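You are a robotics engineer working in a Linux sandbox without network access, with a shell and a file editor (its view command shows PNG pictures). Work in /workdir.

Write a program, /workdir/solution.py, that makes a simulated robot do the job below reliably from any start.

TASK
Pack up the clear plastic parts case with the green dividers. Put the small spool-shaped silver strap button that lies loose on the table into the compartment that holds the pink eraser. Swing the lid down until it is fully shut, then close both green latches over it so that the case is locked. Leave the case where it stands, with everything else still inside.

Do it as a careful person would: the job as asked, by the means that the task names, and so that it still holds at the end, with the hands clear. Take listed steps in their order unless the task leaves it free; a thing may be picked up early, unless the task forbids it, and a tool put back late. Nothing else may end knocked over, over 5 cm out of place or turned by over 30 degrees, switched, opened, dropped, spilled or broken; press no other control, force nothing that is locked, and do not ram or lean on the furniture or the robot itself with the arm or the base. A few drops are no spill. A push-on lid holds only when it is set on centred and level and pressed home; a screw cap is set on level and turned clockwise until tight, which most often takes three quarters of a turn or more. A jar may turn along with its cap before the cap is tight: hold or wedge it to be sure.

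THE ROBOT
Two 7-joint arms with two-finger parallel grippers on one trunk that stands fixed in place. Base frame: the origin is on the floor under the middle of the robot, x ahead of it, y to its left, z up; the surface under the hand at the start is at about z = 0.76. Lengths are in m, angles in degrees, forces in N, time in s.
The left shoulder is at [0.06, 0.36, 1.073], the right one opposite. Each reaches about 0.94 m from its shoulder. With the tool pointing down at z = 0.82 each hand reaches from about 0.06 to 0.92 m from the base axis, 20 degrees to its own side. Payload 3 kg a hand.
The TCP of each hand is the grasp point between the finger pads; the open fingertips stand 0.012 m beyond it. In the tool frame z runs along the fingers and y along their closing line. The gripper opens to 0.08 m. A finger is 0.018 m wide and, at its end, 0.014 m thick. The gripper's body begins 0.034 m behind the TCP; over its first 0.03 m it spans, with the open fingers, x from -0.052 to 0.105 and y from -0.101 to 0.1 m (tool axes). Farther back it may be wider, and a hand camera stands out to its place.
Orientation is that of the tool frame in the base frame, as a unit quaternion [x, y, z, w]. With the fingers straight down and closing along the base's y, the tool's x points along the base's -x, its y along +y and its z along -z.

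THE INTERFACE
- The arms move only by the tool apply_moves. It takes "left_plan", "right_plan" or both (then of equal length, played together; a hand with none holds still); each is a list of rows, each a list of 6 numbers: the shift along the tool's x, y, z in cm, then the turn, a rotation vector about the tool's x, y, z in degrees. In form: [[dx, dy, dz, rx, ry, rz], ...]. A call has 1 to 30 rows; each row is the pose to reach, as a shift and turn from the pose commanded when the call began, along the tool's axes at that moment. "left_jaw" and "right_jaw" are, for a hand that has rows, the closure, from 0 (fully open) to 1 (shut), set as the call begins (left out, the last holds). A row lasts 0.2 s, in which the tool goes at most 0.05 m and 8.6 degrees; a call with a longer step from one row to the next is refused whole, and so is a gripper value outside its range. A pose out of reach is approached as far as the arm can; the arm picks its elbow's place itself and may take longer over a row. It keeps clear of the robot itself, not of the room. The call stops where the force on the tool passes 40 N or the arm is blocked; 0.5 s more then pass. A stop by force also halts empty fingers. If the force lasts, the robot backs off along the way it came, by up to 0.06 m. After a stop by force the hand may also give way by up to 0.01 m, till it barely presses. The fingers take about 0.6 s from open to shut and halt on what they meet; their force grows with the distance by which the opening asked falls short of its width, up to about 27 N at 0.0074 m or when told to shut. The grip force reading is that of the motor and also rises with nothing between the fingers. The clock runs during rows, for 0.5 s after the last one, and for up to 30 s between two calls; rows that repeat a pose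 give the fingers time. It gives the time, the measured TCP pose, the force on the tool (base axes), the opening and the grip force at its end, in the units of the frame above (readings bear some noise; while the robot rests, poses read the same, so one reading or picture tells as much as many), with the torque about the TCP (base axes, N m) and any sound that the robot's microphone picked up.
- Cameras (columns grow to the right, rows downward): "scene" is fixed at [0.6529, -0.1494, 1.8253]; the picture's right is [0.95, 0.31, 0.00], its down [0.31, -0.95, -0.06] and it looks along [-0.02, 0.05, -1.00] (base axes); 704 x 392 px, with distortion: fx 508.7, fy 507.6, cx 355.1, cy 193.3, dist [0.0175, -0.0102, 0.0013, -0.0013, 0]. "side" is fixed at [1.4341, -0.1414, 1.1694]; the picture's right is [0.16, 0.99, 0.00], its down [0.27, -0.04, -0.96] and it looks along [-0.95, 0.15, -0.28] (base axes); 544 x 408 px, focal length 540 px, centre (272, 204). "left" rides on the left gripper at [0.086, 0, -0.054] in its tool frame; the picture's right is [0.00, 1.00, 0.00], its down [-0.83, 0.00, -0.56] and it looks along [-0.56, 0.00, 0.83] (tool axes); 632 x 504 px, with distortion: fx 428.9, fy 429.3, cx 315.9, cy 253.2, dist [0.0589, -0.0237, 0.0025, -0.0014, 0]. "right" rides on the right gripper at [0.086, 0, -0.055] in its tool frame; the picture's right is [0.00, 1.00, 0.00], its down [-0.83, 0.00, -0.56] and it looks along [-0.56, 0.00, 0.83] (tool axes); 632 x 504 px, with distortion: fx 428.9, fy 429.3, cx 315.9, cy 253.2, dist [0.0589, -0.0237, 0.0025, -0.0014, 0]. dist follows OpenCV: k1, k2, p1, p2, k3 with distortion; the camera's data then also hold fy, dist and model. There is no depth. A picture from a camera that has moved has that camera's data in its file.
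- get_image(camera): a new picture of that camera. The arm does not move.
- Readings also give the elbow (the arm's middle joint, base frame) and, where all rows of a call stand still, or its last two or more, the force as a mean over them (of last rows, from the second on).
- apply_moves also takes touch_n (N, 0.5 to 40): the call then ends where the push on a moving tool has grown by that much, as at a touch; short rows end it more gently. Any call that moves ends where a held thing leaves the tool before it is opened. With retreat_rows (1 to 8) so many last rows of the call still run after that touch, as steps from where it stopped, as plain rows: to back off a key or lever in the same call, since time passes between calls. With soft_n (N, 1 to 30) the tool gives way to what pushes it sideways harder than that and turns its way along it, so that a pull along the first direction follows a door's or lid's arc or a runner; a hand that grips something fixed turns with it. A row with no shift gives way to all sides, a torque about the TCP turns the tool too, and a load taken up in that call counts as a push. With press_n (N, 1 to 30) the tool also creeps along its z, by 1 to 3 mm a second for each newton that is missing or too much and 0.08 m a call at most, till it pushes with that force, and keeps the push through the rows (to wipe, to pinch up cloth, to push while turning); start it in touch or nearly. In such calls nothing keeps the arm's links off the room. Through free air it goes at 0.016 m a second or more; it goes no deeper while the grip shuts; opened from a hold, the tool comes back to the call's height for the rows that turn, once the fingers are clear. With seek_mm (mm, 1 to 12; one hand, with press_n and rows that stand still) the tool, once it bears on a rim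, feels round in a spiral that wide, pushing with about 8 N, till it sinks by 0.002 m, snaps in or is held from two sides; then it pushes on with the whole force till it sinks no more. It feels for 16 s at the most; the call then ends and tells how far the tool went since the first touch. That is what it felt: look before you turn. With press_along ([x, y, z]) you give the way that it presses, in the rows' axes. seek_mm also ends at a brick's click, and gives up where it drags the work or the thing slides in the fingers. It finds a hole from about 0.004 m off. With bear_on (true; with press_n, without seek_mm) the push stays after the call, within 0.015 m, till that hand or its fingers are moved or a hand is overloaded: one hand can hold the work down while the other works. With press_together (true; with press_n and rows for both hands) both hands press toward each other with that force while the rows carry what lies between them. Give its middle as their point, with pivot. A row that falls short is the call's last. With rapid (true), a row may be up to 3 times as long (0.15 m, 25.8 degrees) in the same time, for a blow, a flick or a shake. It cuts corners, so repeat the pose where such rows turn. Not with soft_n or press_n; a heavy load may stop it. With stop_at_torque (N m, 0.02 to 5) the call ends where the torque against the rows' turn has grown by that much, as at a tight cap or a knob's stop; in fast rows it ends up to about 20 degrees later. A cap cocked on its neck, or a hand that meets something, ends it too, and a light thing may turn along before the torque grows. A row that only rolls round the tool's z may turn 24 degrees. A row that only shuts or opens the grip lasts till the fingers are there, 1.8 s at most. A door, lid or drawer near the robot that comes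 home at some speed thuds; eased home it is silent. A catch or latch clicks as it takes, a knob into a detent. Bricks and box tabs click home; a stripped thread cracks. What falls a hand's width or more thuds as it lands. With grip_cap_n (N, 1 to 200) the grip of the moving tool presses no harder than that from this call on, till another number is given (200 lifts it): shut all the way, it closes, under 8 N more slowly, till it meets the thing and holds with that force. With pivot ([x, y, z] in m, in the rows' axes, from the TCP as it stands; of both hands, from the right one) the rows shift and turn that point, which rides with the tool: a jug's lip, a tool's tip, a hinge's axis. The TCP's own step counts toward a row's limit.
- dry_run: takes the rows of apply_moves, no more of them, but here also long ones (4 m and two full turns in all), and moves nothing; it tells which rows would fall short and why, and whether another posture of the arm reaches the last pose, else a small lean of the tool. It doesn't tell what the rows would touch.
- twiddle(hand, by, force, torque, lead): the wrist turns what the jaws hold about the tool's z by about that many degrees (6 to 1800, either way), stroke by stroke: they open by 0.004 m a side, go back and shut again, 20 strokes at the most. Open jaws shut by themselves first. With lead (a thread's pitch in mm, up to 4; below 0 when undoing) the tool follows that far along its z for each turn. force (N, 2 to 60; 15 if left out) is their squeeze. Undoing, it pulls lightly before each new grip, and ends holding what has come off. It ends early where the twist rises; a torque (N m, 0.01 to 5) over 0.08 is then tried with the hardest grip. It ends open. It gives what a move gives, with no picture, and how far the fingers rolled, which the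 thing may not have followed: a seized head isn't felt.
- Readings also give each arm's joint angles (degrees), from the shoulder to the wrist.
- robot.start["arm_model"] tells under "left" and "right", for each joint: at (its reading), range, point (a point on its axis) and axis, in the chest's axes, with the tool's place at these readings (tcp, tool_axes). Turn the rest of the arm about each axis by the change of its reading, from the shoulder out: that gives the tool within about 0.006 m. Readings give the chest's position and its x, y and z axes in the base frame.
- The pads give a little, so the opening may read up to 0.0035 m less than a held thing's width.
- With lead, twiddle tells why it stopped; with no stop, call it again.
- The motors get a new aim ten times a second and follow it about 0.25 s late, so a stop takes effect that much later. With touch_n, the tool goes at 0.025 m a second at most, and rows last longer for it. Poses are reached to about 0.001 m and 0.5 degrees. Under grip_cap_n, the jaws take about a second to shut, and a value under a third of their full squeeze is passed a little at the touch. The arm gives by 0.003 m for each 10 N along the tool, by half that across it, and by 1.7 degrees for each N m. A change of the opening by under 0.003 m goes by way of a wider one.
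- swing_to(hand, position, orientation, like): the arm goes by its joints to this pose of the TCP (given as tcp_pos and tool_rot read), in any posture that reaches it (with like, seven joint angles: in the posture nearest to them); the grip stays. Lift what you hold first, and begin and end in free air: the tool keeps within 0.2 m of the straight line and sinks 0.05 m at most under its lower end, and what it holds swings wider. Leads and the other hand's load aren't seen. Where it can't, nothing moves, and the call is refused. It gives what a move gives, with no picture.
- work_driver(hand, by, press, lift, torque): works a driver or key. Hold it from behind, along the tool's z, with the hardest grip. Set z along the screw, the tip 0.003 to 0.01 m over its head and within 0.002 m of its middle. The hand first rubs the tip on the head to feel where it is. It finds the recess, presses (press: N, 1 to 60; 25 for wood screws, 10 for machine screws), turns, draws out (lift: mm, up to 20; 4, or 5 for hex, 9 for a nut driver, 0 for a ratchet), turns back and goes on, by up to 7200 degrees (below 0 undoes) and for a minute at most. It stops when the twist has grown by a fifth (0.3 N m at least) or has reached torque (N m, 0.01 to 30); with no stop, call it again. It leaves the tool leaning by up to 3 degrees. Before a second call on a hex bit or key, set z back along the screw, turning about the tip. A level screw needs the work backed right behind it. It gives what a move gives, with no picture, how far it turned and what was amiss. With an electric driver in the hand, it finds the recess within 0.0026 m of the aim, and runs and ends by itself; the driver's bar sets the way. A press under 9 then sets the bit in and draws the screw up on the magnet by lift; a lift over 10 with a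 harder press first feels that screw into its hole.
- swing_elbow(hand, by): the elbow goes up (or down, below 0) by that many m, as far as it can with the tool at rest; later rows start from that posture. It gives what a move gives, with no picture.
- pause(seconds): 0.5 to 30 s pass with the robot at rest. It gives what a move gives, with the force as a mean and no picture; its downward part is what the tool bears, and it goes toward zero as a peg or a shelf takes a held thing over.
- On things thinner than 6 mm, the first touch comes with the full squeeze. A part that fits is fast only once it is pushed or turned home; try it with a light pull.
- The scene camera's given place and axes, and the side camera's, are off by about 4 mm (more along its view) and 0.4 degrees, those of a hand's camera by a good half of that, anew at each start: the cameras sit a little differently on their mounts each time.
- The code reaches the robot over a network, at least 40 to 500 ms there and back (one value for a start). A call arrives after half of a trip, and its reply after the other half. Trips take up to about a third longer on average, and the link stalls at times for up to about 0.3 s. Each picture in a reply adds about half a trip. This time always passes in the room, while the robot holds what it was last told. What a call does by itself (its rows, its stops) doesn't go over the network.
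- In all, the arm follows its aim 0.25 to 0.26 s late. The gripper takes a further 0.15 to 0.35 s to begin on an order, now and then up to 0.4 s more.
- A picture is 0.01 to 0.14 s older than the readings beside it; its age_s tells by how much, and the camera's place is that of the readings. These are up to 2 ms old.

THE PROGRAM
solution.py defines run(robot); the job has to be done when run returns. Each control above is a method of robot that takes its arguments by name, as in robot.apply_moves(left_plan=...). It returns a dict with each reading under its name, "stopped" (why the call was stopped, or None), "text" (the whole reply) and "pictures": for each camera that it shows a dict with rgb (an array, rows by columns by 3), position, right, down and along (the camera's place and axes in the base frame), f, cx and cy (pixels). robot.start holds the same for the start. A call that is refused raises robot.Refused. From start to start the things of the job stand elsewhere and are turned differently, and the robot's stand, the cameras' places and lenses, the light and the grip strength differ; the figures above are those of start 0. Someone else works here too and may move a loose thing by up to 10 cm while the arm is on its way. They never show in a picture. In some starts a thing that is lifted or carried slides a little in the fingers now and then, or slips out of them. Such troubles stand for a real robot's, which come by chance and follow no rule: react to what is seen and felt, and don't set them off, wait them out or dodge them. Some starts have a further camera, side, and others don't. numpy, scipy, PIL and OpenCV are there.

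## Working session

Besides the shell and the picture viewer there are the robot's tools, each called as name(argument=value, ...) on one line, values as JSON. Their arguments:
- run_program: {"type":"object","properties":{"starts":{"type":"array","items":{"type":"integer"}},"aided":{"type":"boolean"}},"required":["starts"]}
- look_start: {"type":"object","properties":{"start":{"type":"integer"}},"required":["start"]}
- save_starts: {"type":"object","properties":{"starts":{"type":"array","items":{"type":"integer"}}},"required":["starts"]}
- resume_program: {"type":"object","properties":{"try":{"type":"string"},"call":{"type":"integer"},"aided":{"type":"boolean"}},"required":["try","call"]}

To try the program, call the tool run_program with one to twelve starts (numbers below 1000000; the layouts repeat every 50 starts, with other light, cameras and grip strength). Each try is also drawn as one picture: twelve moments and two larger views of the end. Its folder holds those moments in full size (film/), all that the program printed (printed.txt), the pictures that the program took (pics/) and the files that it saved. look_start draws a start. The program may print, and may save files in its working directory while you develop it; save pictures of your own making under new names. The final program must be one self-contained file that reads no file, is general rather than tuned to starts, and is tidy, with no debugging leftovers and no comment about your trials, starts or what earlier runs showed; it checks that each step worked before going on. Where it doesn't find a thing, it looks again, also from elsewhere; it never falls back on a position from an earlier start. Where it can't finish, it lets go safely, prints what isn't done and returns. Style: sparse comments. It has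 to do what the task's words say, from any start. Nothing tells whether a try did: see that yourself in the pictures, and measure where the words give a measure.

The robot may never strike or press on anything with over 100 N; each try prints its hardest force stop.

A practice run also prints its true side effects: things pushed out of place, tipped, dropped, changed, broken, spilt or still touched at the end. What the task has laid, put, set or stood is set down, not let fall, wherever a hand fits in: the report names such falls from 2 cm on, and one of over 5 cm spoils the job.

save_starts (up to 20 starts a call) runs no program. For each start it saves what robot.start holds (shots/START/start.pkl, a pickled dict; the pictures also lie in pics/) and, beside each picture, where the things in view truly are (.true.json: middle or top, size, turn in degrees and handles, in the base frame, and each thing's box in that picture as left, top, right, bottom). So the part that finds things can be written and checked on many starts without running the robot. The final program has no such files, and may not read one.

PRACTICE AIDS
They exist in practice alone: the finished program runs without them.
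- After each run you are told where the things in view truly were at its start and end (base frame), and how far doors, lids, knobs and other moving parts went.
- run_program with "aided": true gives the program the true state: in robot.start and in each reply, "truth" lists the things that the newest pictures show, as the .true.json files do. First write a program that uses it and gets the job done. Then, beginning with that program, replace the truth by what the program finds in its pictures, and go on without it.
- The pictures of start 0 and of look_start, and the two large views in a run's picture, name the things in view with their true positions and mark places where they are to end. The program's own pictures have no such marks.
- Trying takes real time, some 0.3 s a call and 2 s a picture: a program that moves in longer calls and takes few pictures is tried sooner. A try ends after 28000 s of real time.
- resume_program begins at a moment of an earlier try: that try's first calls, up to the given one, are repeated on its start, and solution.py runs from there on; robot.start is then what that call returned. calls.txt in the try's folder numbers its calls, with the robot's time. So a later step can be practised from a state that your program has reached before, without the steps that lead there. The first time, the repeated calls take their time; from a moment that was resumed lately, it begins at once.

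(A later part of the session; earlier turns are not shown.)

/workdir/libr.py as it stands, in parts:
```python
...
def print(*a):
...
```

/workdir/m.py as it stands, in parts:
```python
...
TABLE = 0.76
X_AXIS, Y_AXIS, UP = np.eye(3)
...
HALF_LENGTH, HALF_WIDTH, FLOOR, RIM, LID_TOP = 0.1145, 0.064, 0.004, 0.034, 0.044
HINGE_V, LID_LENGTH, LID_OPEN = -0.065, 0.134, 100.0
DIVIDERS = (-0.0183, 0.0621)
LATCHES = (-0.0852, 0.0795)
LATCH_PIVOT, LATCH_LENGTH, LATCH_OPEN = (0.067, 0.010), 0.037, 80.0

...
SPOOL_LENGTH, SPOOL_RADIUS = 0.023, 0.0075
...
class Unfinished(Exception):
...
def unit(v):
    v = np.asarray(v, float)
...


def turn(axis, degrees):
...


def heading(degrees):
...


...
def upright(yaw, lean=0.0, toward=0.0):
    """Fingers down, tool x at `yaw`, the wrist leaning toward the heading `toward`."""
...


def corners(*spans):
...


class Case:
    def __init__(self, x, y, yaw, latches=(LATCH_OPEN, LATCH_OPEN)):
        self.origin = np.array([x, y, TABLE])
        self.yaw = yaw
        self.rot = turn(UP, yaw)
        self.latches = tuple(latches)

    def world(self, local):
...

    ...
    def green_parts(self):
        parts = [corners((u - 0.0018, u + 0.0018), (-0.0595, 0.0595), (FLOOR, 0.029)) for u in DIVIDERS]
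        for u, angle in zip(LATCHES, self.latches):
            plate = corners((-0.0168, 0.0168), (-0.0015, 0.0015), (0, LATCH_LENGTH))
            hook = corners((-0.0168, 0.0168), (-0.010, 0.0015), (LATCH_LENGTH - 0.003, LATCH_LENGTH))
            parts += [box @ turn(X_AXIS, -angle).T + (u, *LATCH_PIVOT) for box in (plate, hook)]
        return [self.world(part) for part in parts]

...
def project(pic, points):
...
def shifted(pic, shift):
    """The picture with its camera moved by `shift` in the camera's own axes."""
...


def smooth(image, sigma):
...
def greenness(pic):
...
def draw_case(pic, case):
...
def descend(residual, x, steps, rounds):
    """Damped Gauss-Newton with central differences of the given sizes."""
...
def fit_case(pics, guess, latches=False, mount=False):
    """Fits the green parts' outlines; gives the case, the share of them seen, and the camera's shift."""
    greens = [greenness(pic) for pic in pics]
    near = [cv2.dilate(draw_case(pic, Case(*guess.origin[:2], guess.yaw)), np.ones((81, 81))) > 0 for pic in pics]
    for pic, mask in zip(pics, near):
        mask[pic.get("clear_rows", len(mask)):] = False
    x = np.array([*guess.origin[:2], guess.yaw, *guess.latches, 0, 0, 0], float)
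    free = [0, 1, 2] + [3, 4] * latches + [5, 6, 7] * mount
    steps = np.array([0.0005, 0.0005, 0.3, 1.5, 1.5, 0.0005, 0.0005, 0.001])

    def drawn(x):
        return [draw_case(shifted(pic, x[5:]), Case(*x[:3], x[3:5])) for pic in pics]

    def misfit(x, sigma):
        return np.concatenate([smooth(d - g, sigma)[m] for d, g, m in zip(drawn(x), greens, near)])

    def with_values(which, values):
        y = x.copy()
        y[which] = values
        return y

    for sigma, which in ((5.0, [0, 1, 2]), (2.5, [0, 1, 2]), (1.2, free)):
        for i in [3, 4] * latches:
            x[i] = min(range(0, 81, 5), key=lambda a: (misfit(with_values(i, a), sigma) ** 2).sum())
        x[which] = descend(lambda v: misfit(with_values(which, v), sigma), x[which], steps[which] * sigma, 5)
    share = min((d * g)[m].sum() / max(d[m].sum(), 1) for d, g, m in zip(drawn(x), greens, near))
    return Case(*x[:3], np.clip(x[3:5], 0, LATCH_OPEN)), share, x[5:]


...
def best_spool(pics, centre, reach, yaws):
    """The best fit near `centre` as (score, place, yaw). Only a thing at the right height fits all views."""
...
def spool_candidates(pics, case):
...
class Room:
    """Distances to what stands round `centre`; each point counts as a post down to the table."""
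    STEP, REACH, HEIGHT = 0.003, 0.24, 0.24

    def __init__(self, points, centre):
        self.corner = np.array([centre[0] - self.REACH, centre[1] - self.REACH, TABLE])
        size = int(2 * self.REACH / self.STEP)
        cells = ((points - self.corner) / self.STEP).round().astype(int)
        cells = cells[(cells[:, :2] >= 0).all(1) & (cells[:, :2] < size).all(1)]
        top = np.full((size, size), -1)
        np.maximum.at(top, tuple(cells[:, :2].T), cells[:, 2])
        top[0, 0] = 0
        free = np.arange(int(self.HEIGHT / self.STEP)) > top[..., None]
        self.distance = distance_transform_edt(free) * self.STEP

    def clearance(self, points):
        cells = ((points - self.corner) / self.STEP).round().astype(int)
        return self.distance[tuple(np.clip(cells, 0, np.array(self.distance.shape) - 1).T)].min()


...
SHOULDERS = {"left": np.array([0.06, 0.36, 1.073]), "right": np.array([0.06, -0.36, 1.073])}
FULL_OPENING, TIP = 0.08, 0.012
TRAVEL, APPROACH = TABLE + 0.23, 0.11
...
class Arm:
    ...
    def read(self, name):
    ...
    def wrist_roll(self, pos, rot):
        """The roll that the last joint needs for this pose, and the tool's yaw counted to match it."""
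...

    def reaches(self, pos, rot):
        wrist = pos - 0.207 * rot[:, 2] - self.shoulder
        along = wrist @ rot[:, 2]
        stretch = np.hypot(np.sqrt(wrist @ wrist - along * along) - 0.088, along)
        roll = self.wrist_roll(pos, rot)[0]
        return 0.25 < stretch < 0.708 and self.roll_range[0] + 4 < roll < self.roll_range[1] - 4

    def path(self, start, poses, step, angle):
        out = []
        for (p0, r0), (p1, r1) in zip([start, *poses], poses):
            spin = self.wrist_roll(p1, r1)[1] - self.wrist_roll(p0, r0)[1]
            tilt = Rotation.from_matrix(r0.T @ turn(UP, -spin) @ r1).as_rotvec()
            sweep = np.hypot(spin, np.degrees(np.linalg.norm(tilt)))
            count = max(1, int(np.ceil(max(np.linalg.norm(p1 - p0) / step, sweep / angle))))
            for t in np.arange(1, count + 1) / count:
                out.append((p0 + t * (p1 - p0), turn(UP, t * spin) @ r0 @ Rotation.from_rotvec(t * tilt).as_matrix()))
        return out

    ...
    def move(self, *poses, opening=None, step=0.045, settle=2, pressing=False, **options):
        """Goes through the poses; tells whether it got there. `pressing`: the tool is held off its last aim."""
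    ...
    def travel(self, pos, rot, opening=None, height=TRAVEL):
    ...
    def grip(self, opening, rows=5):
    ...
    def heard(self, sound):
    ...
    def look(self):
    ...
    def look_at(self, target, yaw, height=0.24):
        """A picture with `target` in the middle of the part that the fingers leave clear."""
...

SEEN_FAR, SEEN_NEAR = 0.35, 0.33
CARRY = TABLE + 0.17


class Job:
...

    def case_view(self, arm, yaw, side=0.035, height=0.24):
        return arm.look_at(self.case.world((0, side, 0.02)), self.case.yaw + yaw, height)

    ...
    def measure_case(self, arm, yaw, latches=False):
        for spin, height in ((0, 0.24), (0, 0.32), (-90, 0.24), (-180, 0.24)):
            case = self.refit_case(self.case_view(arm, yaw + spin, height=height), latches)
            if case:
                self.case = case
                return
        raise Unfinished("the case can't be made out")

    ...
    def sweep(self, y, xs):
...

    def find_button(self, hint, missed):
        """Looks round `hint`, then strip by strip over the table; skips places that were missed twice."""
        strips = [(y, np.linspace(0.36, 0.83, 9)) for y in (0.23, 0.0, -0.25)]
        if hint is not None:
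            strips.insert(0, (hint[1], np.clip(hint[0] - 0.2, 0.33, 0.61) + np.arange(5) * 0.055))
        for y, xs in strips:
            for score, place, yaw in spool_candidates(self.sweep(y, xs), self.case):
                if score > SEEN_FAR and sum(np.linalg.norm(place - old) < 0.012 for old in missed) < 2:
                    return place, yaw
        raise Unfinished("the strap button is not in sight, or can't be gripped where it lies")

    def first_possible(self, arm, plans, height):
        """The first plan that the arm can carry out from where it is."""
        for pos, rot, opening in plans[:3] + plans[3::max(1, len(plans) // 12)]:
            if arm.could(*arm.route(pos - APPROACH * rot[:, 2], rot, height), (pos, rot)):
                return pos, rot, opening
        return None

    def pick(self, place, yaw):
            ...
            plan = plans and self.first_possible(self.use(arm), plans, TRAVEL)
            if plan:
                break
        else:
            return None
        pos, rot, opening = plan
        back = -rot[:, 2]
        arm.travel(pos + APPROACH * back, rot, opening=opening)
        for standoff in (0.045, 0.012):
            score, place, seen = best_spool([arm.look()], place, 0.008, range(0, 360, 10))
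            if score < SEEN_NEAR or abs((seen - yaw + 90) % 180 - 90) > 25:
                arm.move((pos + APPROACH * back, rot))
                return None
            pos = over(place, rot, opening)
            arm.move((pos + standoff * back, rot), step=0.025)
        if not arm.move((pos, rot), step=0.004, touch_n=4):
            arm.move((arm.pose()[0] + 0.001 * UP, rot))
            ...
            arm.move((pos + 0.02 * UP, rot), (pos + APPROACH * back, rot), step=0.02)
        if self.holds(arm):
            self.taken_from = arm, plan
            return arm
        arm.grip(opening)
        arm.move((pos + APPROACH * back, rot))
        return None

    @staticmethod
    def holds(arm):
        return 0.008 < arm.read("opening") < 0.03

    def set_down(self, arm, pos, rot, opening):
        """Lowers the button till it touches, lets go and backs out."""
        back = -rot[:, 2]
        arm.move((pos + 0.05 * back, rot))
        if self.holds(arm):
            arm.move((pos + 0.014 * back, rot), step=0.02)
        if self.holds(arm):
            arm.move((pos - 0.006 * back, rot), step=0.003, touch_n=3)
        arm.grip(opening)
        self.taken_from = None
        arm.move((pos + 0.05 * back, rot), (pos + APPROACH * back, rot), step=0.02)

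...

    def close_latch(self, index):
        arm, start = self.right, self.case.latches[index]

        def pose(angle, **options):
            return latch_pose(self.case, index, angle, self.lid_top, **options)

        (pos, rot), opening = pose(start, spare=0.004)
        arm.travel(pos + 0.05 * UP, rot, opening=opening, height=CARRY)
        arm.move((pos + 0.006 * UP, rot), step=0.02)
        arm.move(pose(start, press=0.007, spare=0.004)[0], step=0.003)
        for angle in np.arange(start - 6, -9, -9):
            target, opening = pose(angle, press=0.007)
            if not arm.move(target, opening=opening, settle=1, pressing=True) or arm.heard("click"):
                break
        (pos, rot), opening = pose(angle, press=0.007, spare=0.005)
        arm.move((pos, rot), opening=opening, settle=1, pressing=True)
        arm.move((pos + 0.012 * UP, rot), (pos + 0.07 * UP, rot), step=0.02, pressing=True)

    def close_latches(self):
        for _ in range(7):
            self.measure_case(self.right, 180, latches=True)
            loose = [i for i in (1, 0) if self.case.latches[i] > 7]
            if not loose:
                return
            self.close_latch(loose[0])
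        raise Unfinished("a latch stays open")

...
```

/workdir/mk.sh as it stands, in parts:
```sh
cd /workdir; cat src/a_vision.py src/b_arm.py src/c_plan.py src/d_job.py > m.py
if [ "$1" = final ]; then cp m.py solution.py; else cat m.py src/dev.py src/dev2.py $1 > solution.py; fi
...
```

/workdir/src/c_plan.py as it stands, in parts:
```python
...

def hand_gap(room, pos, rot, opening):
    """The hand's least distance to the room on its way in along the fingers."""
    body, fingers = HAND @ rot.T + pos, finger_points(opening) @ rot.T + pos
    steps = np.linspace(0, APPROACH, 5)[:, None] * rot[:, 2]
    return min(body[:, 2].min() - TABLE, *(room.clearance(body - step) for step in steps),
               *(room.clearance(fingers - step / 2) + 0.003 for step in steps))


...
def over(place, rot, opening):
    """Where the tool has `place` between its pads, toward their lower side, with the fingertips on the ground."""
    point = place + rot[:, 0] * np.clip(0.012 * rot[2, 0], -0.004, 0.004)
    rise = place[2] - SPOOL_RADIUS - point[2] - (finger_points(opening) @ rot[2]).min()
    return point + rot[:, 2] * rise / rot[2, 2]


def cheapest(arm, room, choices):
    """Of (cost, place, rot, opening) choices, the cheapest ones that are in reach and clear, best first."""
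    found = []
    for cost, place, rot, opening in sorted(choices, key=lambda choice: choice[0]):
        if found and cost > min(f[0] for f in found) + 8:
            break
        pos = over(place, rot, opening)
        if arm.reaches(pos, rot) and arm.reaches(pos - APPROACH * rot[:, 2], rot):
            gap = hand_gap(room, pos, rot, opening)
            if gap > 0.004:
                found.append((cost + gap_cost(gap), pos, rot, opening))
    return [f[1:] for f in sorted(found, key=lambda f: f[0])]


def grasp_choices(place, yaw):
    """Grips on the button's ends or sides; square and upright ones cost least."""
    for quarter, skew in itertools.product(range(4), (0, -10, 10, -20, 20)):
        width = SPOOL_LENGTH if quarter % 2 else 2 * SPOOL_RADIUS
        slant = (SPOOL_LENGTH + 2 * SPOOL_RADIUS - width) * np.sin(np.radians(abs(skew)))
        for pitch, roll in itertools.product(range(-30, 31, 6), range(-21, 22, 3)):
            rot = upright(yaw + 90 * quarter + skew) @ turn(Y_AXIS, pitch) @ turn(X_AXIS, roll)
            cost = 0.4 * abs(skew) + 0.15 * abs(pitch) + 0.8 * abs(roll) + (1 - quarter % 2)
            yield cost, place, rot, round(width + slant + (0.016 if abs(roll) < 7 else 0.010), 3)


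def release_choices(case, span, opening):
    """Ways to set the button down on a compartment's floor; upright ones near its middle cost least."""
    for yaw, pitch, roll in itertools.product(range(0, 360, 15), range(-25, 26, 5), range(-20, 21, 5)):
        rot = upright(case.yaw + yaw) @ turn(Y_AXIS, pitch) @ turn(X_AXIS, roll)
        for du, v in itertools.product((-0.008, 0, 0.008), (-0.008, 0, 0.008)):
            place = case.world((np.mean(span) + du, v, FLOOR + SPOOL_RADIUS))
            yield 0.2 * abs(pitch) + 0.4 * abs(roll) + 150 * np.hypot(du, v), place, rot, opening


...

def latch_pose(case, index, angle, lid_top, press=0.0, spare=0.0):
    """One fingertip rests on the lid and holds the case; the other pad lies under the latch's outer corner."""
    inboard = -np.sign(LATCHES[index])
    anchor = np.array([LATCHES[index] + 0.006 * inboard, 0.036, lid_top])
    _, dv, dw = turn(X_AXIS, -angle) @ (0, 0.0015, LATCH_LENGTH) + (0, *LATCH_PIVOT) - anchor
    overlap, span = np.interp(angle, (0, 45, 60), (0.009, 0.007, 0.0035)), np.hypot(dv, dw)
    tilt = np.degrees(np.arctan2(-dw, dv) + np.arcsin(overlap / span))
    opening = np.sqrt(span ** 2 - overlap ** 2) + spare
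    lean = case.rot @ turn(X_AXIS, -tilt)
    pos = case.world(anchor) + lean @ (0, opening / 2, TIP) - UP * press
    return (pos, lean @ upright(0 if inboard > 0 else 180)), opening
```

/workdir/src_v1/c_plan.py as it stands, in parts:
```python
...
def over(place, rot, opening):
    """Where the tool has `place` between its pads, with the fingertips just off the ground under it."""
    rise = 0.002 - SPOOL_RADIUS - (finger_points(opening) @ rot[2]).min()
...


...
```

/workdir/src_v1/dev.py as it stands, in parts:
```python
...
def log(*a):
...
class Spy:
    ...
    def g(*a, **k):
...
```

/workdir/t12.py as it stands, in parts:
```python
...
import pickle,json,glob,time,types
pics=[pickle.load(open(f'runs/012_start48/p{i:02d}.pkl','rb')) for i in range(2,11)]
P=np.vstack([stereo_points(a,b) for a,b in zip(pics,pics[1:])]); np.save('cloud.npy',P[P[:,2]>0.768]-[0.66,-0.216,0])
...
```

```bash
cd /workdir; python - <<'E'
s=open('src/b_arm.py').read()
i=s.index("    def reaches("); j=s.index("    def path(")
s=s[:i]+'''    def forearm(self, pos, rot):
        """The middles of balls that cover the wrist joint and the forearm next to it."""
        flange = pos - 0.207 * rot[:, 2]
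        side = unit(np.cross(rot[:, 2], self.shoulder - flange))
        joint = flange + 0.088 * np.cross(side, rot[:, 2])
        inward = unit(self.shoulder - joint)
        return joint + np.array([0 * side, 0.055 * side, -0.055 * side, 0.08 * inward, 0.16 * inward])

    def reaches(self, pos, rot):
        stretch = np.linalg.norm(self.forearm(pos, rot)[0] - self.shoulder)
        roll = self.wrist_roll(pos, rot)[0]
        return 0.25 < stretch < 0.708 and self.roll_range[0] + 4 < roll < self.roll_range[1] - 4

'''+s[j:]
s=s.replace("FULL_OPENING, TIP = 0.08, 0.012","FULL_OPENING, TIP, ARM_RADIUS = 0.08, 0.012, 0.065")
open('src/b_arm.py','w').write(s)
s=open('src/a_vision.py').read()
s=s.replace("STEP, REACH, HEIGHT = 0.003, 0.24, 0.24","STEP, REACH, HEIGHT = 0.003, 0.33, 0.27")
open('src/a_vision.py','w').write(s)
s=open('src/c_plan.py').read()
s=s.replace("def hand_gap(room, pos, rot, opening):","def hand_gap(arm, room, pos, rot, opening):").replace("gap = hand_gap(room,","gap = hand_gap(arm, room,")
s=s.replace("    return min(body[:, 2].min() - TABLE, *(room.clearance(body - step) for step in steps),\n",
"    return min(body[:, 2].min() - TABLE, room.clearance(arm.forearm(pos, rot)) - ARM_RADIUS,\n               *(room.clearance(body - step) for step in steps),\n")
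s=s.replace("rise = place[2] - SPOOL_RADIUS - point[2]","rise = place[2] - SPOOL_RADIUS + 0.001 - point[2]").replace("with the fingertips on the ground","the fingertips just off the ground")
i=s.index("def grasp_choices("); j=s.index("def release_choices")
s=s[:i]+'''def grasp_choices(place, yaw):
    """Grips from all sides; narrow, square ones whose closing line stays level cost least."""
    for spin, pitch, roll in itertools.product(range(0, 360, 10), range(-42, 43, 6), range(-12, 13, 3)):
        cos, sin = np.abs(heading(spin)[:2])
        width = SPOOL_LENGTH * sin + 2 * SPOOL_RADIUS * cos
        rot = upright(yaw + spin) @ turn(Y_AXIS, pitch) @ turn(X_AXIS, roll)
        cost = 300 * width + 8 * sin * cos + 0.15 * abs(pitch) + 0.15 * roll ** 2
        yield cost, place, rot, round(width + 0.015 - 0.0004 * abs(roll), 3)


'''+s[j:]
open('src/c_plan.py','w').write(s)
E
sh mk.sh; cat > t20.py <<'E'
from m import *
import pickle,json,glob,time,types,sys
P=np.load('cloud.npy')
arm=Arm(types.SimpleNamespace(start=pickle.load(open('shots/0/start.pkl','rb'))),'left')
def show(B,yaw,c):
    Q=P+c; Q=Q[~((np.linalg.norm((Q-B)[:,:2],axis=1)<0.03)&(Q[:,2]<0.785))]
    room=Room(Q,B); r=cheapest(arm,room,grasp_choices(B,yaw))
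    if not r: return 'NONE'
    pos,rot,op=r[0]; roll=np.degrees(np.arcsin(rot[2,1])); pitch=np.degrees(np.arcsin(rot[2,0]))
    return f'gap {hand_gap(arm,room,pos,rot,op)*1000:.0f} p{pitch:.0f} r{roll:.0f} op{op*1000:.0f} q7 {arm.wrist_roll(pos,rot)[0]:.0f}'
if __name__=='__main__':
  for s in range(int(sys.argv[1]),50,2):
    T=sum([json.load(open(f))['things'] for f in glob.glob(f'shots/{s}/pics/*.true.json')],[]); g=lambda n:[t for t in T if t['name']==n][0]
    c=np.array(g('parts case')['centre'])*[1,1,0]; b=g('strap button'); B=np.r_[b['centre'][:2],0.7675]; t0=time.time()
    print(s,B[:2],show(B,b['yaw'],c),f'{time.time()-t0:.0f}s')
E
python t20.py 0 > o0.txt & python t20.py 1 > o1.txt; wait; paste o0.txt o1.txt
```

```text
0 [0.853 0.21 ] gap 9 p42 r2 op36 q7 -122 2s	1 [0.84  0.221] gap 15 p-6 r-3 op29 q7 103 1s
2 [0.668 0.231] gap 28 p0 r0 op38 q7 110 1s	3 [0.742 0.15 ] gap 22 p-12 r0 op34 q7 54 2s
4 [0.823 0.217] gap 22 p-18 r0 op30 q7 47 1s	5 [0.501 0.213] gap 19 p-18 r0 op30 q7 -203 2s
6 [0.496 0.225] gap 22 p24 r0 op38 q7 -40 2s	7 [0.686 0.224] gap 48 p0 r0 op30 q7 91 1s
8 [0.633 0.162] gap 48 p0 r0 op38 q7 94 1s	9 [0.531 0.222] gap 45 p0 r0 op30 q7 103 1s
10 [0.514 0.18 ] gap 28 p18 r0 op30 q7 -36 1s	11 [0.56 0.21] gap 25 p0 r0 op30 q7 -133 1s
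12 [0.568 0.278] gap 19 p36 r0 op40 q7 -67 3s	13 [0.44  0.191] gap 23 p0 r0 op38 q7 107 1s
14 [0.699 0.223] gap 19 p24 r3 op29 q7 -39 2s	15 [0.801 0.17 ] gap 20 p-18 r0 op37 q7 63 2s
16 [0.528 0.262] gap 19 p0 r0 op42 q7 105 2s	17 [0.71  0.215] gap 21 p-18 r0 op30 q7 52 1s
18 [0.811 0.156] gap 19 p-6 r0 op38 q7 107 1s	19 [0.531 0.244] gap 34 p0 r0 op42 q7 113 2s
20 [0.526 0.254] gap 21 p-6 r0 op34 q7 100 2s	21 [0.725 0.227] gap 24 p0 r0 op38 q7 74 1s
22 [0.677 0.219] gap 41 p0 r0 op38 q7 105 2s	23 [0.767 0.172] gap 20 p0 r0 op38 q7 85 2s
24 [0.728 0.212] gap 22 p18 r0 op30 q7 -53 1s	25 [0.723 0.225] gap 31 p0 r0 op40 q7 110 2s
26 [0.809 0.154] gap 20 p0 r0 op30 q7 90 1s	27 [0.552 0.173] gap 22 p0 r0 op30 q7 -182 1s
28 [0.56  0.206] gap 42 p0 r0 op30 q7 87 1s	29 [0.764 0.233] gap 22 p-6 r0 op38 q7 101 1s
30 [0.525 0.277] gap 19 p36 r0 op40 q7 -69 3s	31 [0.561 0.219] gap 15 p-18 r0 op30 q7 106 2s
32 [0.754 0.175] gap 24 p0 r0 op30 q7 79 1s	33 [0.508 0.276] gap 19 p36 r0 op37 q7 -73 3s
34 [0.741 0.167] gap 48 p0 r0 op30 q7 98 1s	35 [0.599 0.209] gap 23 p0 r0 op30 q7 60 1s
36 [0.837 0.212] gap 12 p-18 r0 op40 q7 61 2s	37 [0.794 0.227] gap 19 p-18 r-3 op39 q7 106 2s
38 [0.812 0.151] gap 24 p-6 r0 op30 q7 65 1s	39 [0.762 0.16 ] gap 21 p-6 r0 op34 q7 111 1s
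40 [0.516 0.223] gap 22 p0 r0 op34 q7 -197 2s	41 [0.5   0.224] gap 24 p24 r0 op30 q7 -39 2s
42 [0.826 0.172] gap 9 p-24 r-8 op37 q7 106 3s	43 [0.713 0.218] gap 24 p-6 r0 op38 q7 66 1s
44 [0.78  0.153] gap 21 p0 r0 op34 q7 112 1s	45 [0.805 0.23 ] gap 15 p-24 r0 op38 q7 106 2s
46 [0.773 0.183] gap 21 p-18 r0 op40 q7 107 2s	47 [0.573 0.25 ] gap 21 p0 r0 op37 q7 100 2s
48 [0.889 0.204] gap 12 p42 r2 op41 q7 -115 1s	49 [0.613 0.174] gap 48 p0 r0 op38 q7 97 2s
```

```bash
cd /workdir; python - <<'E'
s=open('src/a_vision.py').read()
s=s.replace("        self.latches = tuple(latches)\n","        self.latches = tuple(np.clip(latches, 0, LATCH_OPEN))\n")
s=s.replace("return Case(*x[:3], np.clip(x[3:5], 0, LATCH_OPEN)), share, x[5:]","return Case(*x[:3], x[3:5]), share, x[5:]")
open('src/a_vision.py','w').write(s)
s=open('src/c_plan.py').read()
s=s.replace("(0, 45, 60), (0.009, 0.007, 0.0035)","(0, 45, 70), (0.009, 0.007, 0.005)")
open('src/c_plan.py','w').write(s)
s=open('src/d_job.py').read()
def swap(a,b,new):
    global s
    i=s.index(a); j=s.index(b,i); s=s[:i]+new+s[j:]
s=s.replace("SEEN_FAR, SEEN_NEAR = 0.35, 0.33","SEEN_FAR, SEEN_NEAR = 0.36, 0.33")
swap("    def find_button(","    def first_possible",'''    def find_button(self, hint, missed):
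        """Looks round `hint`, then strip by strip over the table; each miss at a place counts against it."""
        def merit(hit):
            score, place, _ = hit
            covered = (np.linalg.norm((self.standing - place)[:, :2], axis=1) < 0.008) & (self.standing[:, 2] > TABLE + 0.04)
            return score - 0.07 * sum(np.linalg.norm(place - old) < 0.012 for old in missed) - (covered.sum() > 60)

        strips = [(y, np.linspace(0.36, 0.83, 9)) for y in (0.23, 0.0, -0.25)]
        if hint is not None:
            strips.insert(0, (hint[1], np.clip(hint[0] - 0.2, 0.33, 0.61) + np.arange(5) * 0.055))
        for y, xs in strips:
            hit = max(spool_candidates(self.sweep(y, xs), self.case), key=merit)
            if merit(hit) > SEEN_FAR:
                return hit[1:]
        raise Unfinished("the strap button is not in sight, or can't be gripped where it lies")

''')
swap("        for standoff in (0.045, 0.012):","    @staticmethod",'''        score, seen, seen_yaw = best_spool([arm.look()], place, 0.01, range(0, 360, 10))
        if score < SEEN_NEAR or np.linalg.norm(seen - place) > 0.007 or abs((seen_yaw - yaw + 90) % 180 - 90) > 25:
            return None
        arm.move((pos + 0.025 * back, rot), step=0.025)
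        arm.move((pos + 0.02 * back, rot))
        if arm.move((pos + 0.004 * back, rot), step=0.004, touch_n=8):
            arm.move((pos, rot))
            arm.grip(0)
        if self.holds(arm):
            arm.move((pos + 0.01 * (UP + back), rot), (pos + APPROACH * back, rot), step=0.02)
        if self.holds(arm):
            self.taken_from = arm, plan
            return arm
        arm.grip(opening)
        arm.move((pos + APPROACH * back, rot))
        return None

''')
s=s.replace('''        return 0.008 < arm.read("opening") < 0.03''','''        return 0.008 < arm.read("opening") < 0.029 and arm.read("grip_force") > 8''')
s=s.replace("step=0.003, touch_n=3)","step=0.003, touch_n=5)")
swap("    def close_latch(","    def close_latches",'''    def close_latch(self, index):
        """Pinches the latch up and over the lid, the squeeze running a little ahead of the lift."""
        arm = self.right
        (pos, rot), opening = latch_pose(self.case, index, LATCH_OPEN, self.lid_top, 0.004)
        arm.travel(pos + 0.05 * UP, rot, opening=opening, height=CARRY)
        arm.move((pos + 0.008 * UP, rot), step=0.02)
        arm.move((pos + 0.004 * UP, rot))
        arm.move((pos - PRESS * UP, rot), step=0.003)
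        for angle in (80, 72, 64, 55, 46, 37, 28, 19, 10):
            (pos, rot), opening = latch_pose(self.case, index, angle, self.lid_top, -0.002)
            moved = arm.move((pos - PRESS * UP, rot), opening=opening, settle=1, pressing=True)
            shoves = angle < 70 and np.dot(arm.read("ft_force"), self.case.rot[:, 1]) > 5
            if not moved or shoves or arm.heard("click"):
                break
        (pos, rot), opening = latch_pose(self.case, index, angle, self.lid_top, 0.003)
        arm.move((pos - PRESS * UP, rot), opening=opening, settle=1, pressing=True)
        arm.move((pos + 0.012 * UP, rot), (pos + 0.07 * UP, rot), step=0.02, pressing=True)

''')
s=s.replace("CARRY = TABLE + 0.17\n","CARRY, PRESS = TABLE + 0.17, 0.007\n")
open('src/d_job.py','w').write(s)
s=open('src/c_plan.py').read()
s=s.replace("def latch_pose(case, index, angle, lid_top, press=0.0, spare=0.0):","def latch_pose(case, index, angle, lid_top, spare):").replace(" - UP * press\n","\n")
open('src/c_plan.py','w').write(s)
E
sh mk.sh; cat > t21.py <<'E'
from m import *
import pickle
for run,ps in (('016_start12',(19,20,21,22,23)),('016_start1',(18,19,20,21,22))):
  for i in ps:
    try: p=pickle.load(open(f'runs/{run}/p{i}.pkl','rb'))
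    except: continue
    T=p['truth']; c=[t for t in T if t['name']=='parts case'][0]; L=[t.get('now') for t in T if t['name']=='green latch']
    g=Case(0.713,-0.212,-3,(80,0)); r=fit_case([p],g,True)
    print(run,i,c['centre'][:2],c['yaw'],L,'->',r[0].origin[:2].round(4),round(r[0].yaw,1),np.round(r[0].latches),round(r[1],2))
E
python t21.py
```

```text
016_start12 19 [0.71, -0.216] 176.0 [80.0, 80.0] -> [ 0.7114 -0.2165] -3.4 [80. 80.] 0.89
016_start12 20 [0.713, -0.212] 177.0 [-0.0, 80.0] -> [ 0.7134 -0.2139] -3.3 [80.  0.] 0.89
016_start12 21 [0.715, -0.235] -180.0 [-0.0, 46.4] -> [ 0.7154 -0.2296] 0.8 [30.  0.] 0.8
016_start12 22 [0.719, -0.25] -177.0 [-0.0, 41.7] -> [ 0.7196 -0.2216] -0.5 [6. 1.] 0.49
016_start12 23 [0.72, -0.25] -177.0 [-0.0, -0.0] -> [ 0.7204 -0.2212] -0.8 [1. 1.] 0.48
016_start1 18 [0.71, -0.216] 176.0 [80.0, 80.0] -> [ 0.7124 -0.2157] -3.3 [75. 80.] 0.95
016_start1 19 [0.711, -0.215] 176.0 [80.0, 80.0] -> [ 0.7131 -0.2149] -3.3 [77. 80.] 0.9
016_start1 20 [0.711, -0.217] 176.0 [-0.0, 80.0] -> [ 0.7136 -0.217 ] -3.9 [80.  0.] 0.89
016_start1 21 [0.714, -0.243] 179.0 [-0.0, 46.1] -> [ 0.7167 -0.2345] -0.2 [27.  5.] 0.79
016_start1 22 [0.715, -0.244] 180.0 [-0.0, -0.0] -> [ 0.718  -0.2235] -2.6 [4. 1.] 0.55
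```

```bash
cd /workdir; cat > t22.py <<'E'
from m import *
import pickle
rows=[]
for run,i in (('016_start12',19),('016_start12',21),('016_start1',21),('016_start12',23)):
    p=pickle.load(open(f'runs/{run}/p{i}.pkl','rb'))
    T=p['truth']; c=[t for t in T if t['name']=='parts case'][0]; L=sorted([(t['centre'][0],t.get('now')) for t in T if t['name']=='green latch'])
    yaw=(c['yaw']+90)%180-90; yaw=-3.57 if yaw==-4 else yaw
    case=Case(*c['centre'][:2],yaw,[l[1] for l in L]); g=greenness(p); d=draw_case(p,case)
    u,v=project(p,case.world((0,0.03,0.02))).astype(int); sl=np.s_[max(v-150,0):max(v-150,0)+330,u-140:u+140]
    a=p['rgb'][sl][...,::-1]; b=(np.dstack([0*g,g,d])[sl]*255).astype(np.uint8)
    rows.append(np.vstack([a,b]))
cv2.imwrite('o.png',cv2.resize(np.hstack(rows),None,fx=1.4,fy=1.4,interpolation=cv2.INTER_CUBIC))
E
python t22.py
```

```text
(no output)
```

View /workdir/o.png

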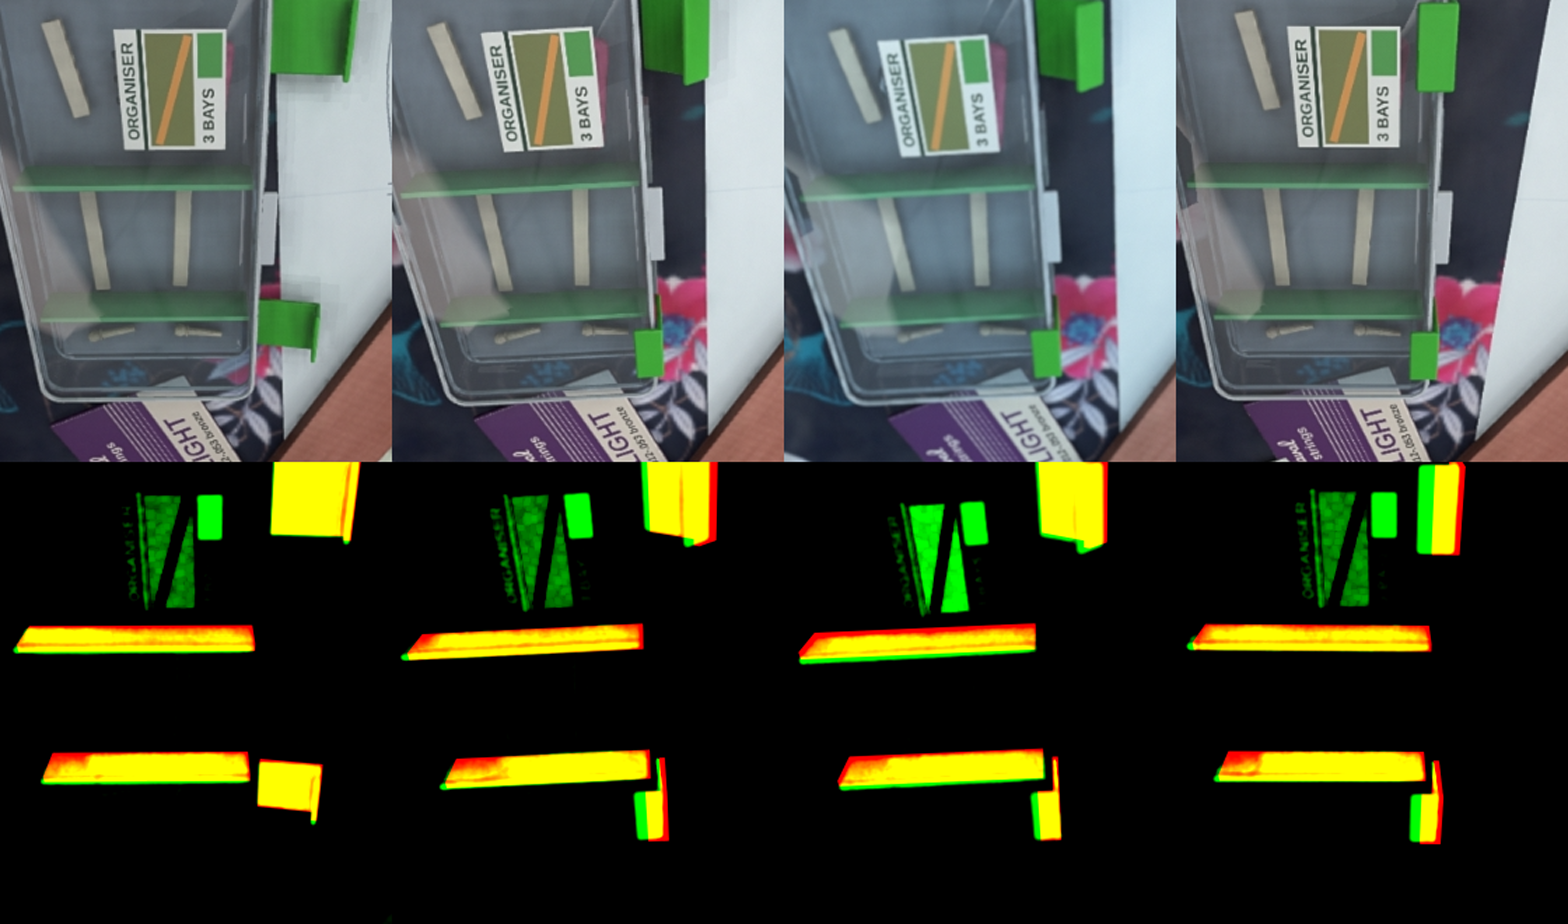

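```bash
cd /workdir; grep -h -m2 fit_case runs/016_start12/log.txt runs/016_start1/log.txt runs/014_start22/log.txt | cut -c1-170; cat > t23.py <<'E'
from m import *
import m,pickle,re
data=[]
for run,ps in (('016_start12',(19,20,21,22,23)),('016_start1',(19,20,21,22)),('014_start22',(18,19,20))):
    l=[l for l in open(f'runs/{run}/log.txt') if 'fit_case' in l][1]
    mt=np.array(eval(re.findall(r'array\((\[[^\]]*\])\)',l)[-1]))/1000
    for i in ps:
        p=shifted(pickle.load(open(f'runs/{run}/p{i}.pkl','rb')),mt)
        T=p['truth']; c=[t for t in T if t['name']=='parts case'][0]; L=sorted([(t['centre'][0],t.get('now')) for t in T if t['name']=='green latch'])
        yaw=(c['yaw']+90)%180-90; yaw=-3.57 if yaw==-4 else yaw
        case=Case(*c['centre'][:2],yaw,[l[1] for l in L]); data.append((run,i,p,case,greenness(p),cv2.dilate(draw_case(p,case),np.ones((21,21)))>0))
pickle.dump([d[:4] for d in data],open('latchpics.pkl','wb'))
Q=np.array([0.067,0.010,0.037,0.012,0.003,0.0015,0.0168,-0.0852,0.0795,0.0])
def green_parts(self):
    pv,pw,L,H,ht,t,hw,u0,u1,p0=Q
    parts=[corners((u-0.0018,u+0.0018),(-0.0595,0.0595),(FLOOR,0.029)) for u in DIVIDERS]
    for u,angle in zip((u0,u1),self.latches):
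        plate=corners((-hw,hw),(-t,t),(p0,L)); hook=corners((-hw,hw),(-H,t),(L-ht,L))
        parts+=[box@turn(X_AXIS,-angle).T+(u,pv,pw) for box in (plate,hook)]
    return [self.world(p) for p in parts]
Case.green_parts=green_parts
poses=[np.r_[d[3].origin[:2],d[3].yaw] for d in data]
def res(k,pose,s): _,_,p,c,g,mk=data[k]; return smooth(draw_case(p,Case(*pose,c.latches))-g,s)[mk]
def allres(q):
    global Q; Q=q; return np.concatenate([res(k,poses[k],1.2) for k in range(len(data))])
q=Q.copy()
for it in range(4):
    for k in range(len(data)): Q=q; poses[k]=descend(lambda v:res(k,v,1.2),poses[k],np.array([.0005,.0005,.3]),3)
    q=descend(allres,q,np.full(10,0.0005),3); print(np.round(q*1000,1),(allres(q)**2).sum())
for d,p in zip(data,poses): print(d[0],d[1],d[3].latches,np.round((p[:2]-d[3].origin[:2])*1000,1),round(p[2]-d[3].yaw,1))
E
python t23.py
```

```text
  fit_case 0.2s (array([ 0.7158, -0.2255]), np.float64(-3.44), array([80., 80.]), 0.87, array([0., 0., 0.]))
  fit_case 1.1s (array([ 0.7104, -0.2157]), np.float64(-3.52), array([80., 80.]), 0.93, array([ 1.4, -0.4,  1. ]))
  fit_case 0.2s (array([ 0.7129, -0.2173]), np.float64(-3.18), array([80., 80.]), 0.89, array([0., 0., 0.]))
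  fit_case 0.9s (array([ 0.7098, -0.2154]), np.float64(-3.32), array([80., 80.]), 0.94, array([ 0.3, -1.9, -3.5]))
  fit_case 0.2s (array([ 0.6646, -0.2135]), np.float64(-3.54), array([80., 80.]), 0.87, array([0., 0., 0.]))
  fit_case 1.0s (array([ 0.6607, -0.2163]), np.float64(-3.57), array([80., 80.]), 0.94, array([-1.2,  0.5,  1.2]))
[ 67.8  11.9  35.6  14.3   1.7   0.5  16.4 -85.8  77.3  -0.5] 3221.653
[ 67.6  12.4  35.9  14.4   1.6   0.4  16.4 -86.   76.6  -0.2] 3019.1907
[ 67.4  12.5  36.1  14.5   1.6   0.4  16.4 -86.1  76.3   0.1] 2971.1992
[ 67.3  12.6  36.2  14.5   1.6   0.4  16.4 -86.1  76.2   0.2] 2951.7559
016_start12 19 (np.float64(80.0), np.float64(80.0)) [1.3 0.2] 0.1
016_start12 20 (np.float64(80.0), np.float64(-0.0)) [ 0.4 -0.7] -0.2
016_start12 21 (np.float64(46.4), np.float64(-0.0)) [ 0.5 -1.2] 0.4
016_start12 22 (np.float64(41.7), np.float64(-0.0)) [ 0.8 -0.4] 0.0
016_start12 23 (np.float64(-0.0), np.float64(-0.0)) [ 0.5 -0.6] 0.1
016_start1 19 (np.float64(80.0), np.float64(80.0)) [-0.5  0.2] 0.2
016_start1 20 (np.float64(80.0), np.float64(-0.0)) [0.1 0.6] -0.1
016_start1 21 (np.float64(46.1), np.float64(-0.0)) [ 0.  -0.1] 0.7
016_start1 22 (np.float64(-0.0), np.float64(-0.0)) [-0.3  0.4] -0.3
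014_start22 18 (np.float64(80.0), np.float64(80.0)) [ 1.2 -0.4] -0.1
014_start22 19 (np.float64(80.0), np.float64(-0.0)) [ 0.3 -0.6] -0.4
014_start22 20 (np.float64(-0.0), np.float64(-0.0)) [ 1.  -1.2] -0.1
```

```bash
cd /workdir; python - <<'E'
s=open('t23.py').read()
s=s.replace("(19,20,21,22,23)","(0,1,2,3,19,20,21,22,23)").replace("(19,20,21,22))","(0,1,2,3,19,20,21,22))").replace("(18,19,20)","(0,1,2,3,18,19,20)")
s=s.replace("        T=p['truth']; c=[t","        T=p['truth'] if i>3 else sum([pickle.load(open(f'runs/{run}/p{j:02d}.pkl','rb'))['truth'] for j in range(4)],[]); c=[t").replace("p{i}.pkl","p{i:02d}.pkl")
s=s.replace("        yaw=(c['yaw']","        L=L if i>3 else [(0,80),(0,80)]\n        yaw=(c['yaw']")
s=s.replace("cv2.dilate(draw_case(p,case),np.ones((21,21)))>0))","(cv2.dilate(draw_case(p,case),np.ones((21,21)))>0)&(np.arange(504)<368)[:,None]))")
s=s.replace("Q=np.array([0.067,0.010,0.037,0.012,0.003,0.0015,0.0168,-0.0852,0.0795,0.0])","Q=np.array([0.067,0.011,0.037,0.0145,0.002,0.001,0.0168,-0.0852,0.0785,0.0,-0.0183,0.0621,0.0018,0.0595,0.004,0.029])")
s=s.replace("pv,pw,L,H,ht,t,hw,u0,u1,p0=Q","pv,pw,L,H,ht,t,hw,u0,u1,p0,d0,d1,dt,dv,dl,dh=Q").replace("corners((u-0.0018,u+0.0018),(-0.0595,0.0595),(FLOOR,0.029)) for u in DIVIDERS","corners((u-dt,u+dt),(-dv,dv),(dl,dh)) for u in (d0,d1)")
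s=s.replace("for k in range(len(data)): Q=q; poses[k]=descend","for k in range(len(data)):\n        if data[k][1]>3 and data[k][3].latches!=(80,80): Q=q; poses[k]=descend").replace("np.full(10,","np.full(16,")
open('t23.py','w').write(s)
E
python t23.py | sed 's/np.float64//g' | grep -v "(80.0), (80.0)"
```

```text
[ 67.4   9.5  36.7  14.7   1.7   0.4  16.5 -85.   79.1   0.2 -18.   62.5
   1.3  59.3   3.3  29.6] 5386.0635
[ 67.4   9.5  36.6  14.8   1.7   0.4  16.5 -85.   79.1   0.2 -18.   62.5
   1.3  59.3   3.3  29.8] 5256.428
[ 67.4   9.5  36.6  14.8   1.7   0.4  16.5 -85.   79.1   0.2 -18.   62.5
   1.3  59.3   3.4  29.8] 5222.1416
[ 67.3   9.5  36.7  14.8   1.7   0.4  16.5 -84.9  79.1   0.2 -17.9  62.5
   1.3  59.3   3.4  29.8] 5204.119
016_start12 20 ((80.0), (-0.0)) [-0.  -0.4] -0.1
016_start12 21 ((46.4), (-0.0)) [-0.  -1.2] 0.5
016_start12 22 ((41.7), (-0.0)) [ 0.4 -0.4] 0.1
016_start12 23 ((-0.0), (-0.0)) [ 0.  -0.3] 0.2
016_start1 20 ((80.0), (-0.0)) [-0.4  0.8] -0.1
016_start1 21 ((46.1), (-0.0)) [-0.4 -0.1] 0.7
016_start1 22 ((-0.0), (-0.0)) [-0.8  0.7] -0.3
014_start22 19 ((80.0), (-0.0)) [-0.1 -0.4] -0.3
014_start22 20 ((-0.0), (-0.0)) [ 0.5 -0.9] -0.1
```

```bash
cd /workdir; python - <<'E'
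s=open('src/a_vision.py').read()
s=s.replace("DIVIDERS = (-0.0183, 0.0621)","DIVIDERS = (-0.018, 0.0625)").replace("LATCHES = (-0.0852, 0.0795)","LATCHES = (-0.085, 0.079)")
s=s.replace("(0.067, 0.010), 0.037, 80.0","(0.0673, 0.0095), 0.0367, 80.0")
s=s.replace("corners((u - 0.0018, u + 0.0018), (-0.0595, 0.0595), (FLOOR, 0.029))","corners((u - 0.0014, u + 0.0014), (-0.0593, 0.0593), (FLOOR, 0.03))")
s=s.replace("plate = corners((-0.0168, 0.0168), (-0.0015, 0.0015), (0, LATCH_LENGTH))","plate = corners((-0.0165, 0.0165), (-0.0005, 0.0005), (0, LATCH_LENGTH))")
s=s.replace("hook = corners((-0.0168, 0.0168), (-0.010, 0.0015), (LATCH_LENGTH - 0.003, LATCH_LENGTH))","hook = corners((-0.0165, 0.0165), (-0.0148, 0.0005), (LATCH_LENGTH - 0.0017, LATCH_LENGTH))")
s=s.replace("for sigma, which in ((5.0, [0, 1, 2]), (2.5, [0, 1, 2]), (1.2, free)):","for sigma, which in ((5.0, [0, 1, 2]), (2.5, shape), (1.2, shape + [5, 6, 7] * mount)):")
s=s.replace("    free = [0, 1, 2] + [3, 4] * latches + [5, 6, 7] * mount\n","    shape = [0, 1, 2] + [3, 4] * latches\n")
open('src/a_vision.py','w').write(s)
s=open('src/c_plan.py').read()
s=s.replace("@ (0, 0.0015, LATCH_LENGTH)","@ (0, 0.0005, LATCH_LENGTH)")
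open('src/c_plan.py','w').write(s)
s=open('src/d_job.py').read()
s=s.replace("def case_view(self, arm, yaw, side=0.035, height=0.24):\n        return arm.look_at(self.case.world((0, side, 0.02)), self.case.yaw + yaw, height)",
"def case_view(self, arm, yaw, side=0.035, height=0.25):\n        aim = self.case.world((0, side, 0.02)) + 0.015 * heading(self.case.yaw + yaw)\n        return arm.look_at(aim, self.case.yaw + yaw, height)")
s=s.replace("((0, 0.24), (0, 0.32), (-90, 0.24), (-180, 0.24))","((0, 0.25), (0, 0.32), (-90, 0.25), (-180, 0.25))")
open('src/d_job.py','w').write(s)
E
sh mk.sh; cat > t24.py <<'E'
from m import *
import pickle
for run,i,p,c in pickle.load(open('latchpics.pkl','rb')):
    if i<4: continue
    out=[]
    for dy in (0,0.01,-0.01,0.025):
        r=fit_case([p],Case(c.origin[0],c.origin[1]+dy,c.yaw,(80,80)),True)
        out.append(f'{np.round((r[0].origin-c.origin)[:2]*1000,1)} {np.round(r[0].latches)} {r[1]:.2f}')
    print(run[4:],i,np.round(c.latches),*out,sep=' | ')
E
python t24.py
```

```text
start12 | 19 | [80. 80.] | [0.8 0.5] [80. 80.] 0.91 | [0.8 0.5] [80. 80.] 0.91 | [0.8 0.5] [80. 80.] 0.91 | [0.8 0.9] [73. 78.] 0.91
start12 | 20 | [80. -0.] | [-0.2 -0.3] [79.  0.] 0.91 | [-0.2 -0.3] [79.  0.] 0.91 | [-0.2 -0.3] [79.  0.] 0.91 | [-0.2 -0.3] [79.  0.] 0.91
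start12 | 21 | [46. -0.] | [-0.1 -1.3] [48.  0.] 0.88 | [-0.1 -1.3] [48.  0.] 0.88 | [-0.1 -1.3] [48.  0.] 0.88 | [-0.1 -1.1] [47.  0.] 0.88
start12 | 22 | [42. -0.] | [ 0.3 -0.6] [43.  0.] 0.88 | [ 0.3 -0.6] [43.  0.] 0.88 | [ 0.3 -0.6] [43.  0.] 0.88 | [ 0.3 -0.5] [43.  0.] 0.88
start12 | 23 | [-0. -0.] | [-0.1 -0.5] [1. 0.] 0.87 | [-0.1 -0.5] [1. 0.] 0.87 | [-0.1 -0.5] [1. 0.] 0.87 | [-0.3  2.4] [4. 0.] 0.76
start1 | 19 | [80. 80.] | [-1.1  0.5] [79. 80.] 0.92 | [-1.1  0.5] [79. 80.] 0.92 | [-1.1  0.5] [79. 80.] 0.92 | [-1.1  0.5] [79. 80.] 0.92
start1 | 20 | [80. -0.] | [-0.5  1. ] [79.  0.] 0.92 | [-0.5  1. ] [79.  0.] 0.92 | [-0.5  1. ] [79.  0.] 0.92 | [-0.5  1. ] [79.  0.] 0.92
start1 | 21 | [46. -0.] | [-0.5 -0.4] [48.  0.] 0.92 | [-0.5 -0.4] [48.  0.] 0.92 | [-0.5 -0.4] [48.  0.] 0.92 | [-0.5 -0.2] [48.  0.] 0.92
start1 | 22 | [-0. -0.] | [-0.9  0.5] [1. 0.] 0.91 | [-0.9  0.5] [1. 0.] 0.91 | [-0.9  0.6] [1. 0.] 0.91 | [-0.9  0.6] [1. 0.] 0.90
start22 | 18 | [80. 80.] | [0.5 0.1] [78. 79.] 0.93 | [0.5 0.1] [78. 79.] 0.93 | [0.5 0.1] [78. 79.] 0.93 | [0.5 0.1] [78. 80.] 0.93
start22 | 19 | [80. -0.] | [-0.3 -0.2] [79.  0.] 0.92 | [-0.3 -0.2] [79.  0.] 0.92 | [-0.3 -0.2] [79.  0.] 0.92 | [-0.3 -0.2] [79.  0.] 0.92
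start22 | 20 | [-0. -0.] | [ 0.4 -0.8] [0. 0.] 0.92 | [ 0.4 -0.8] [0. 0.] 0.92 | [ 0.4 -0.8] [0. 0.] 0.92 | [ 0.4 -0.1] [6. 0.] 0.85
```

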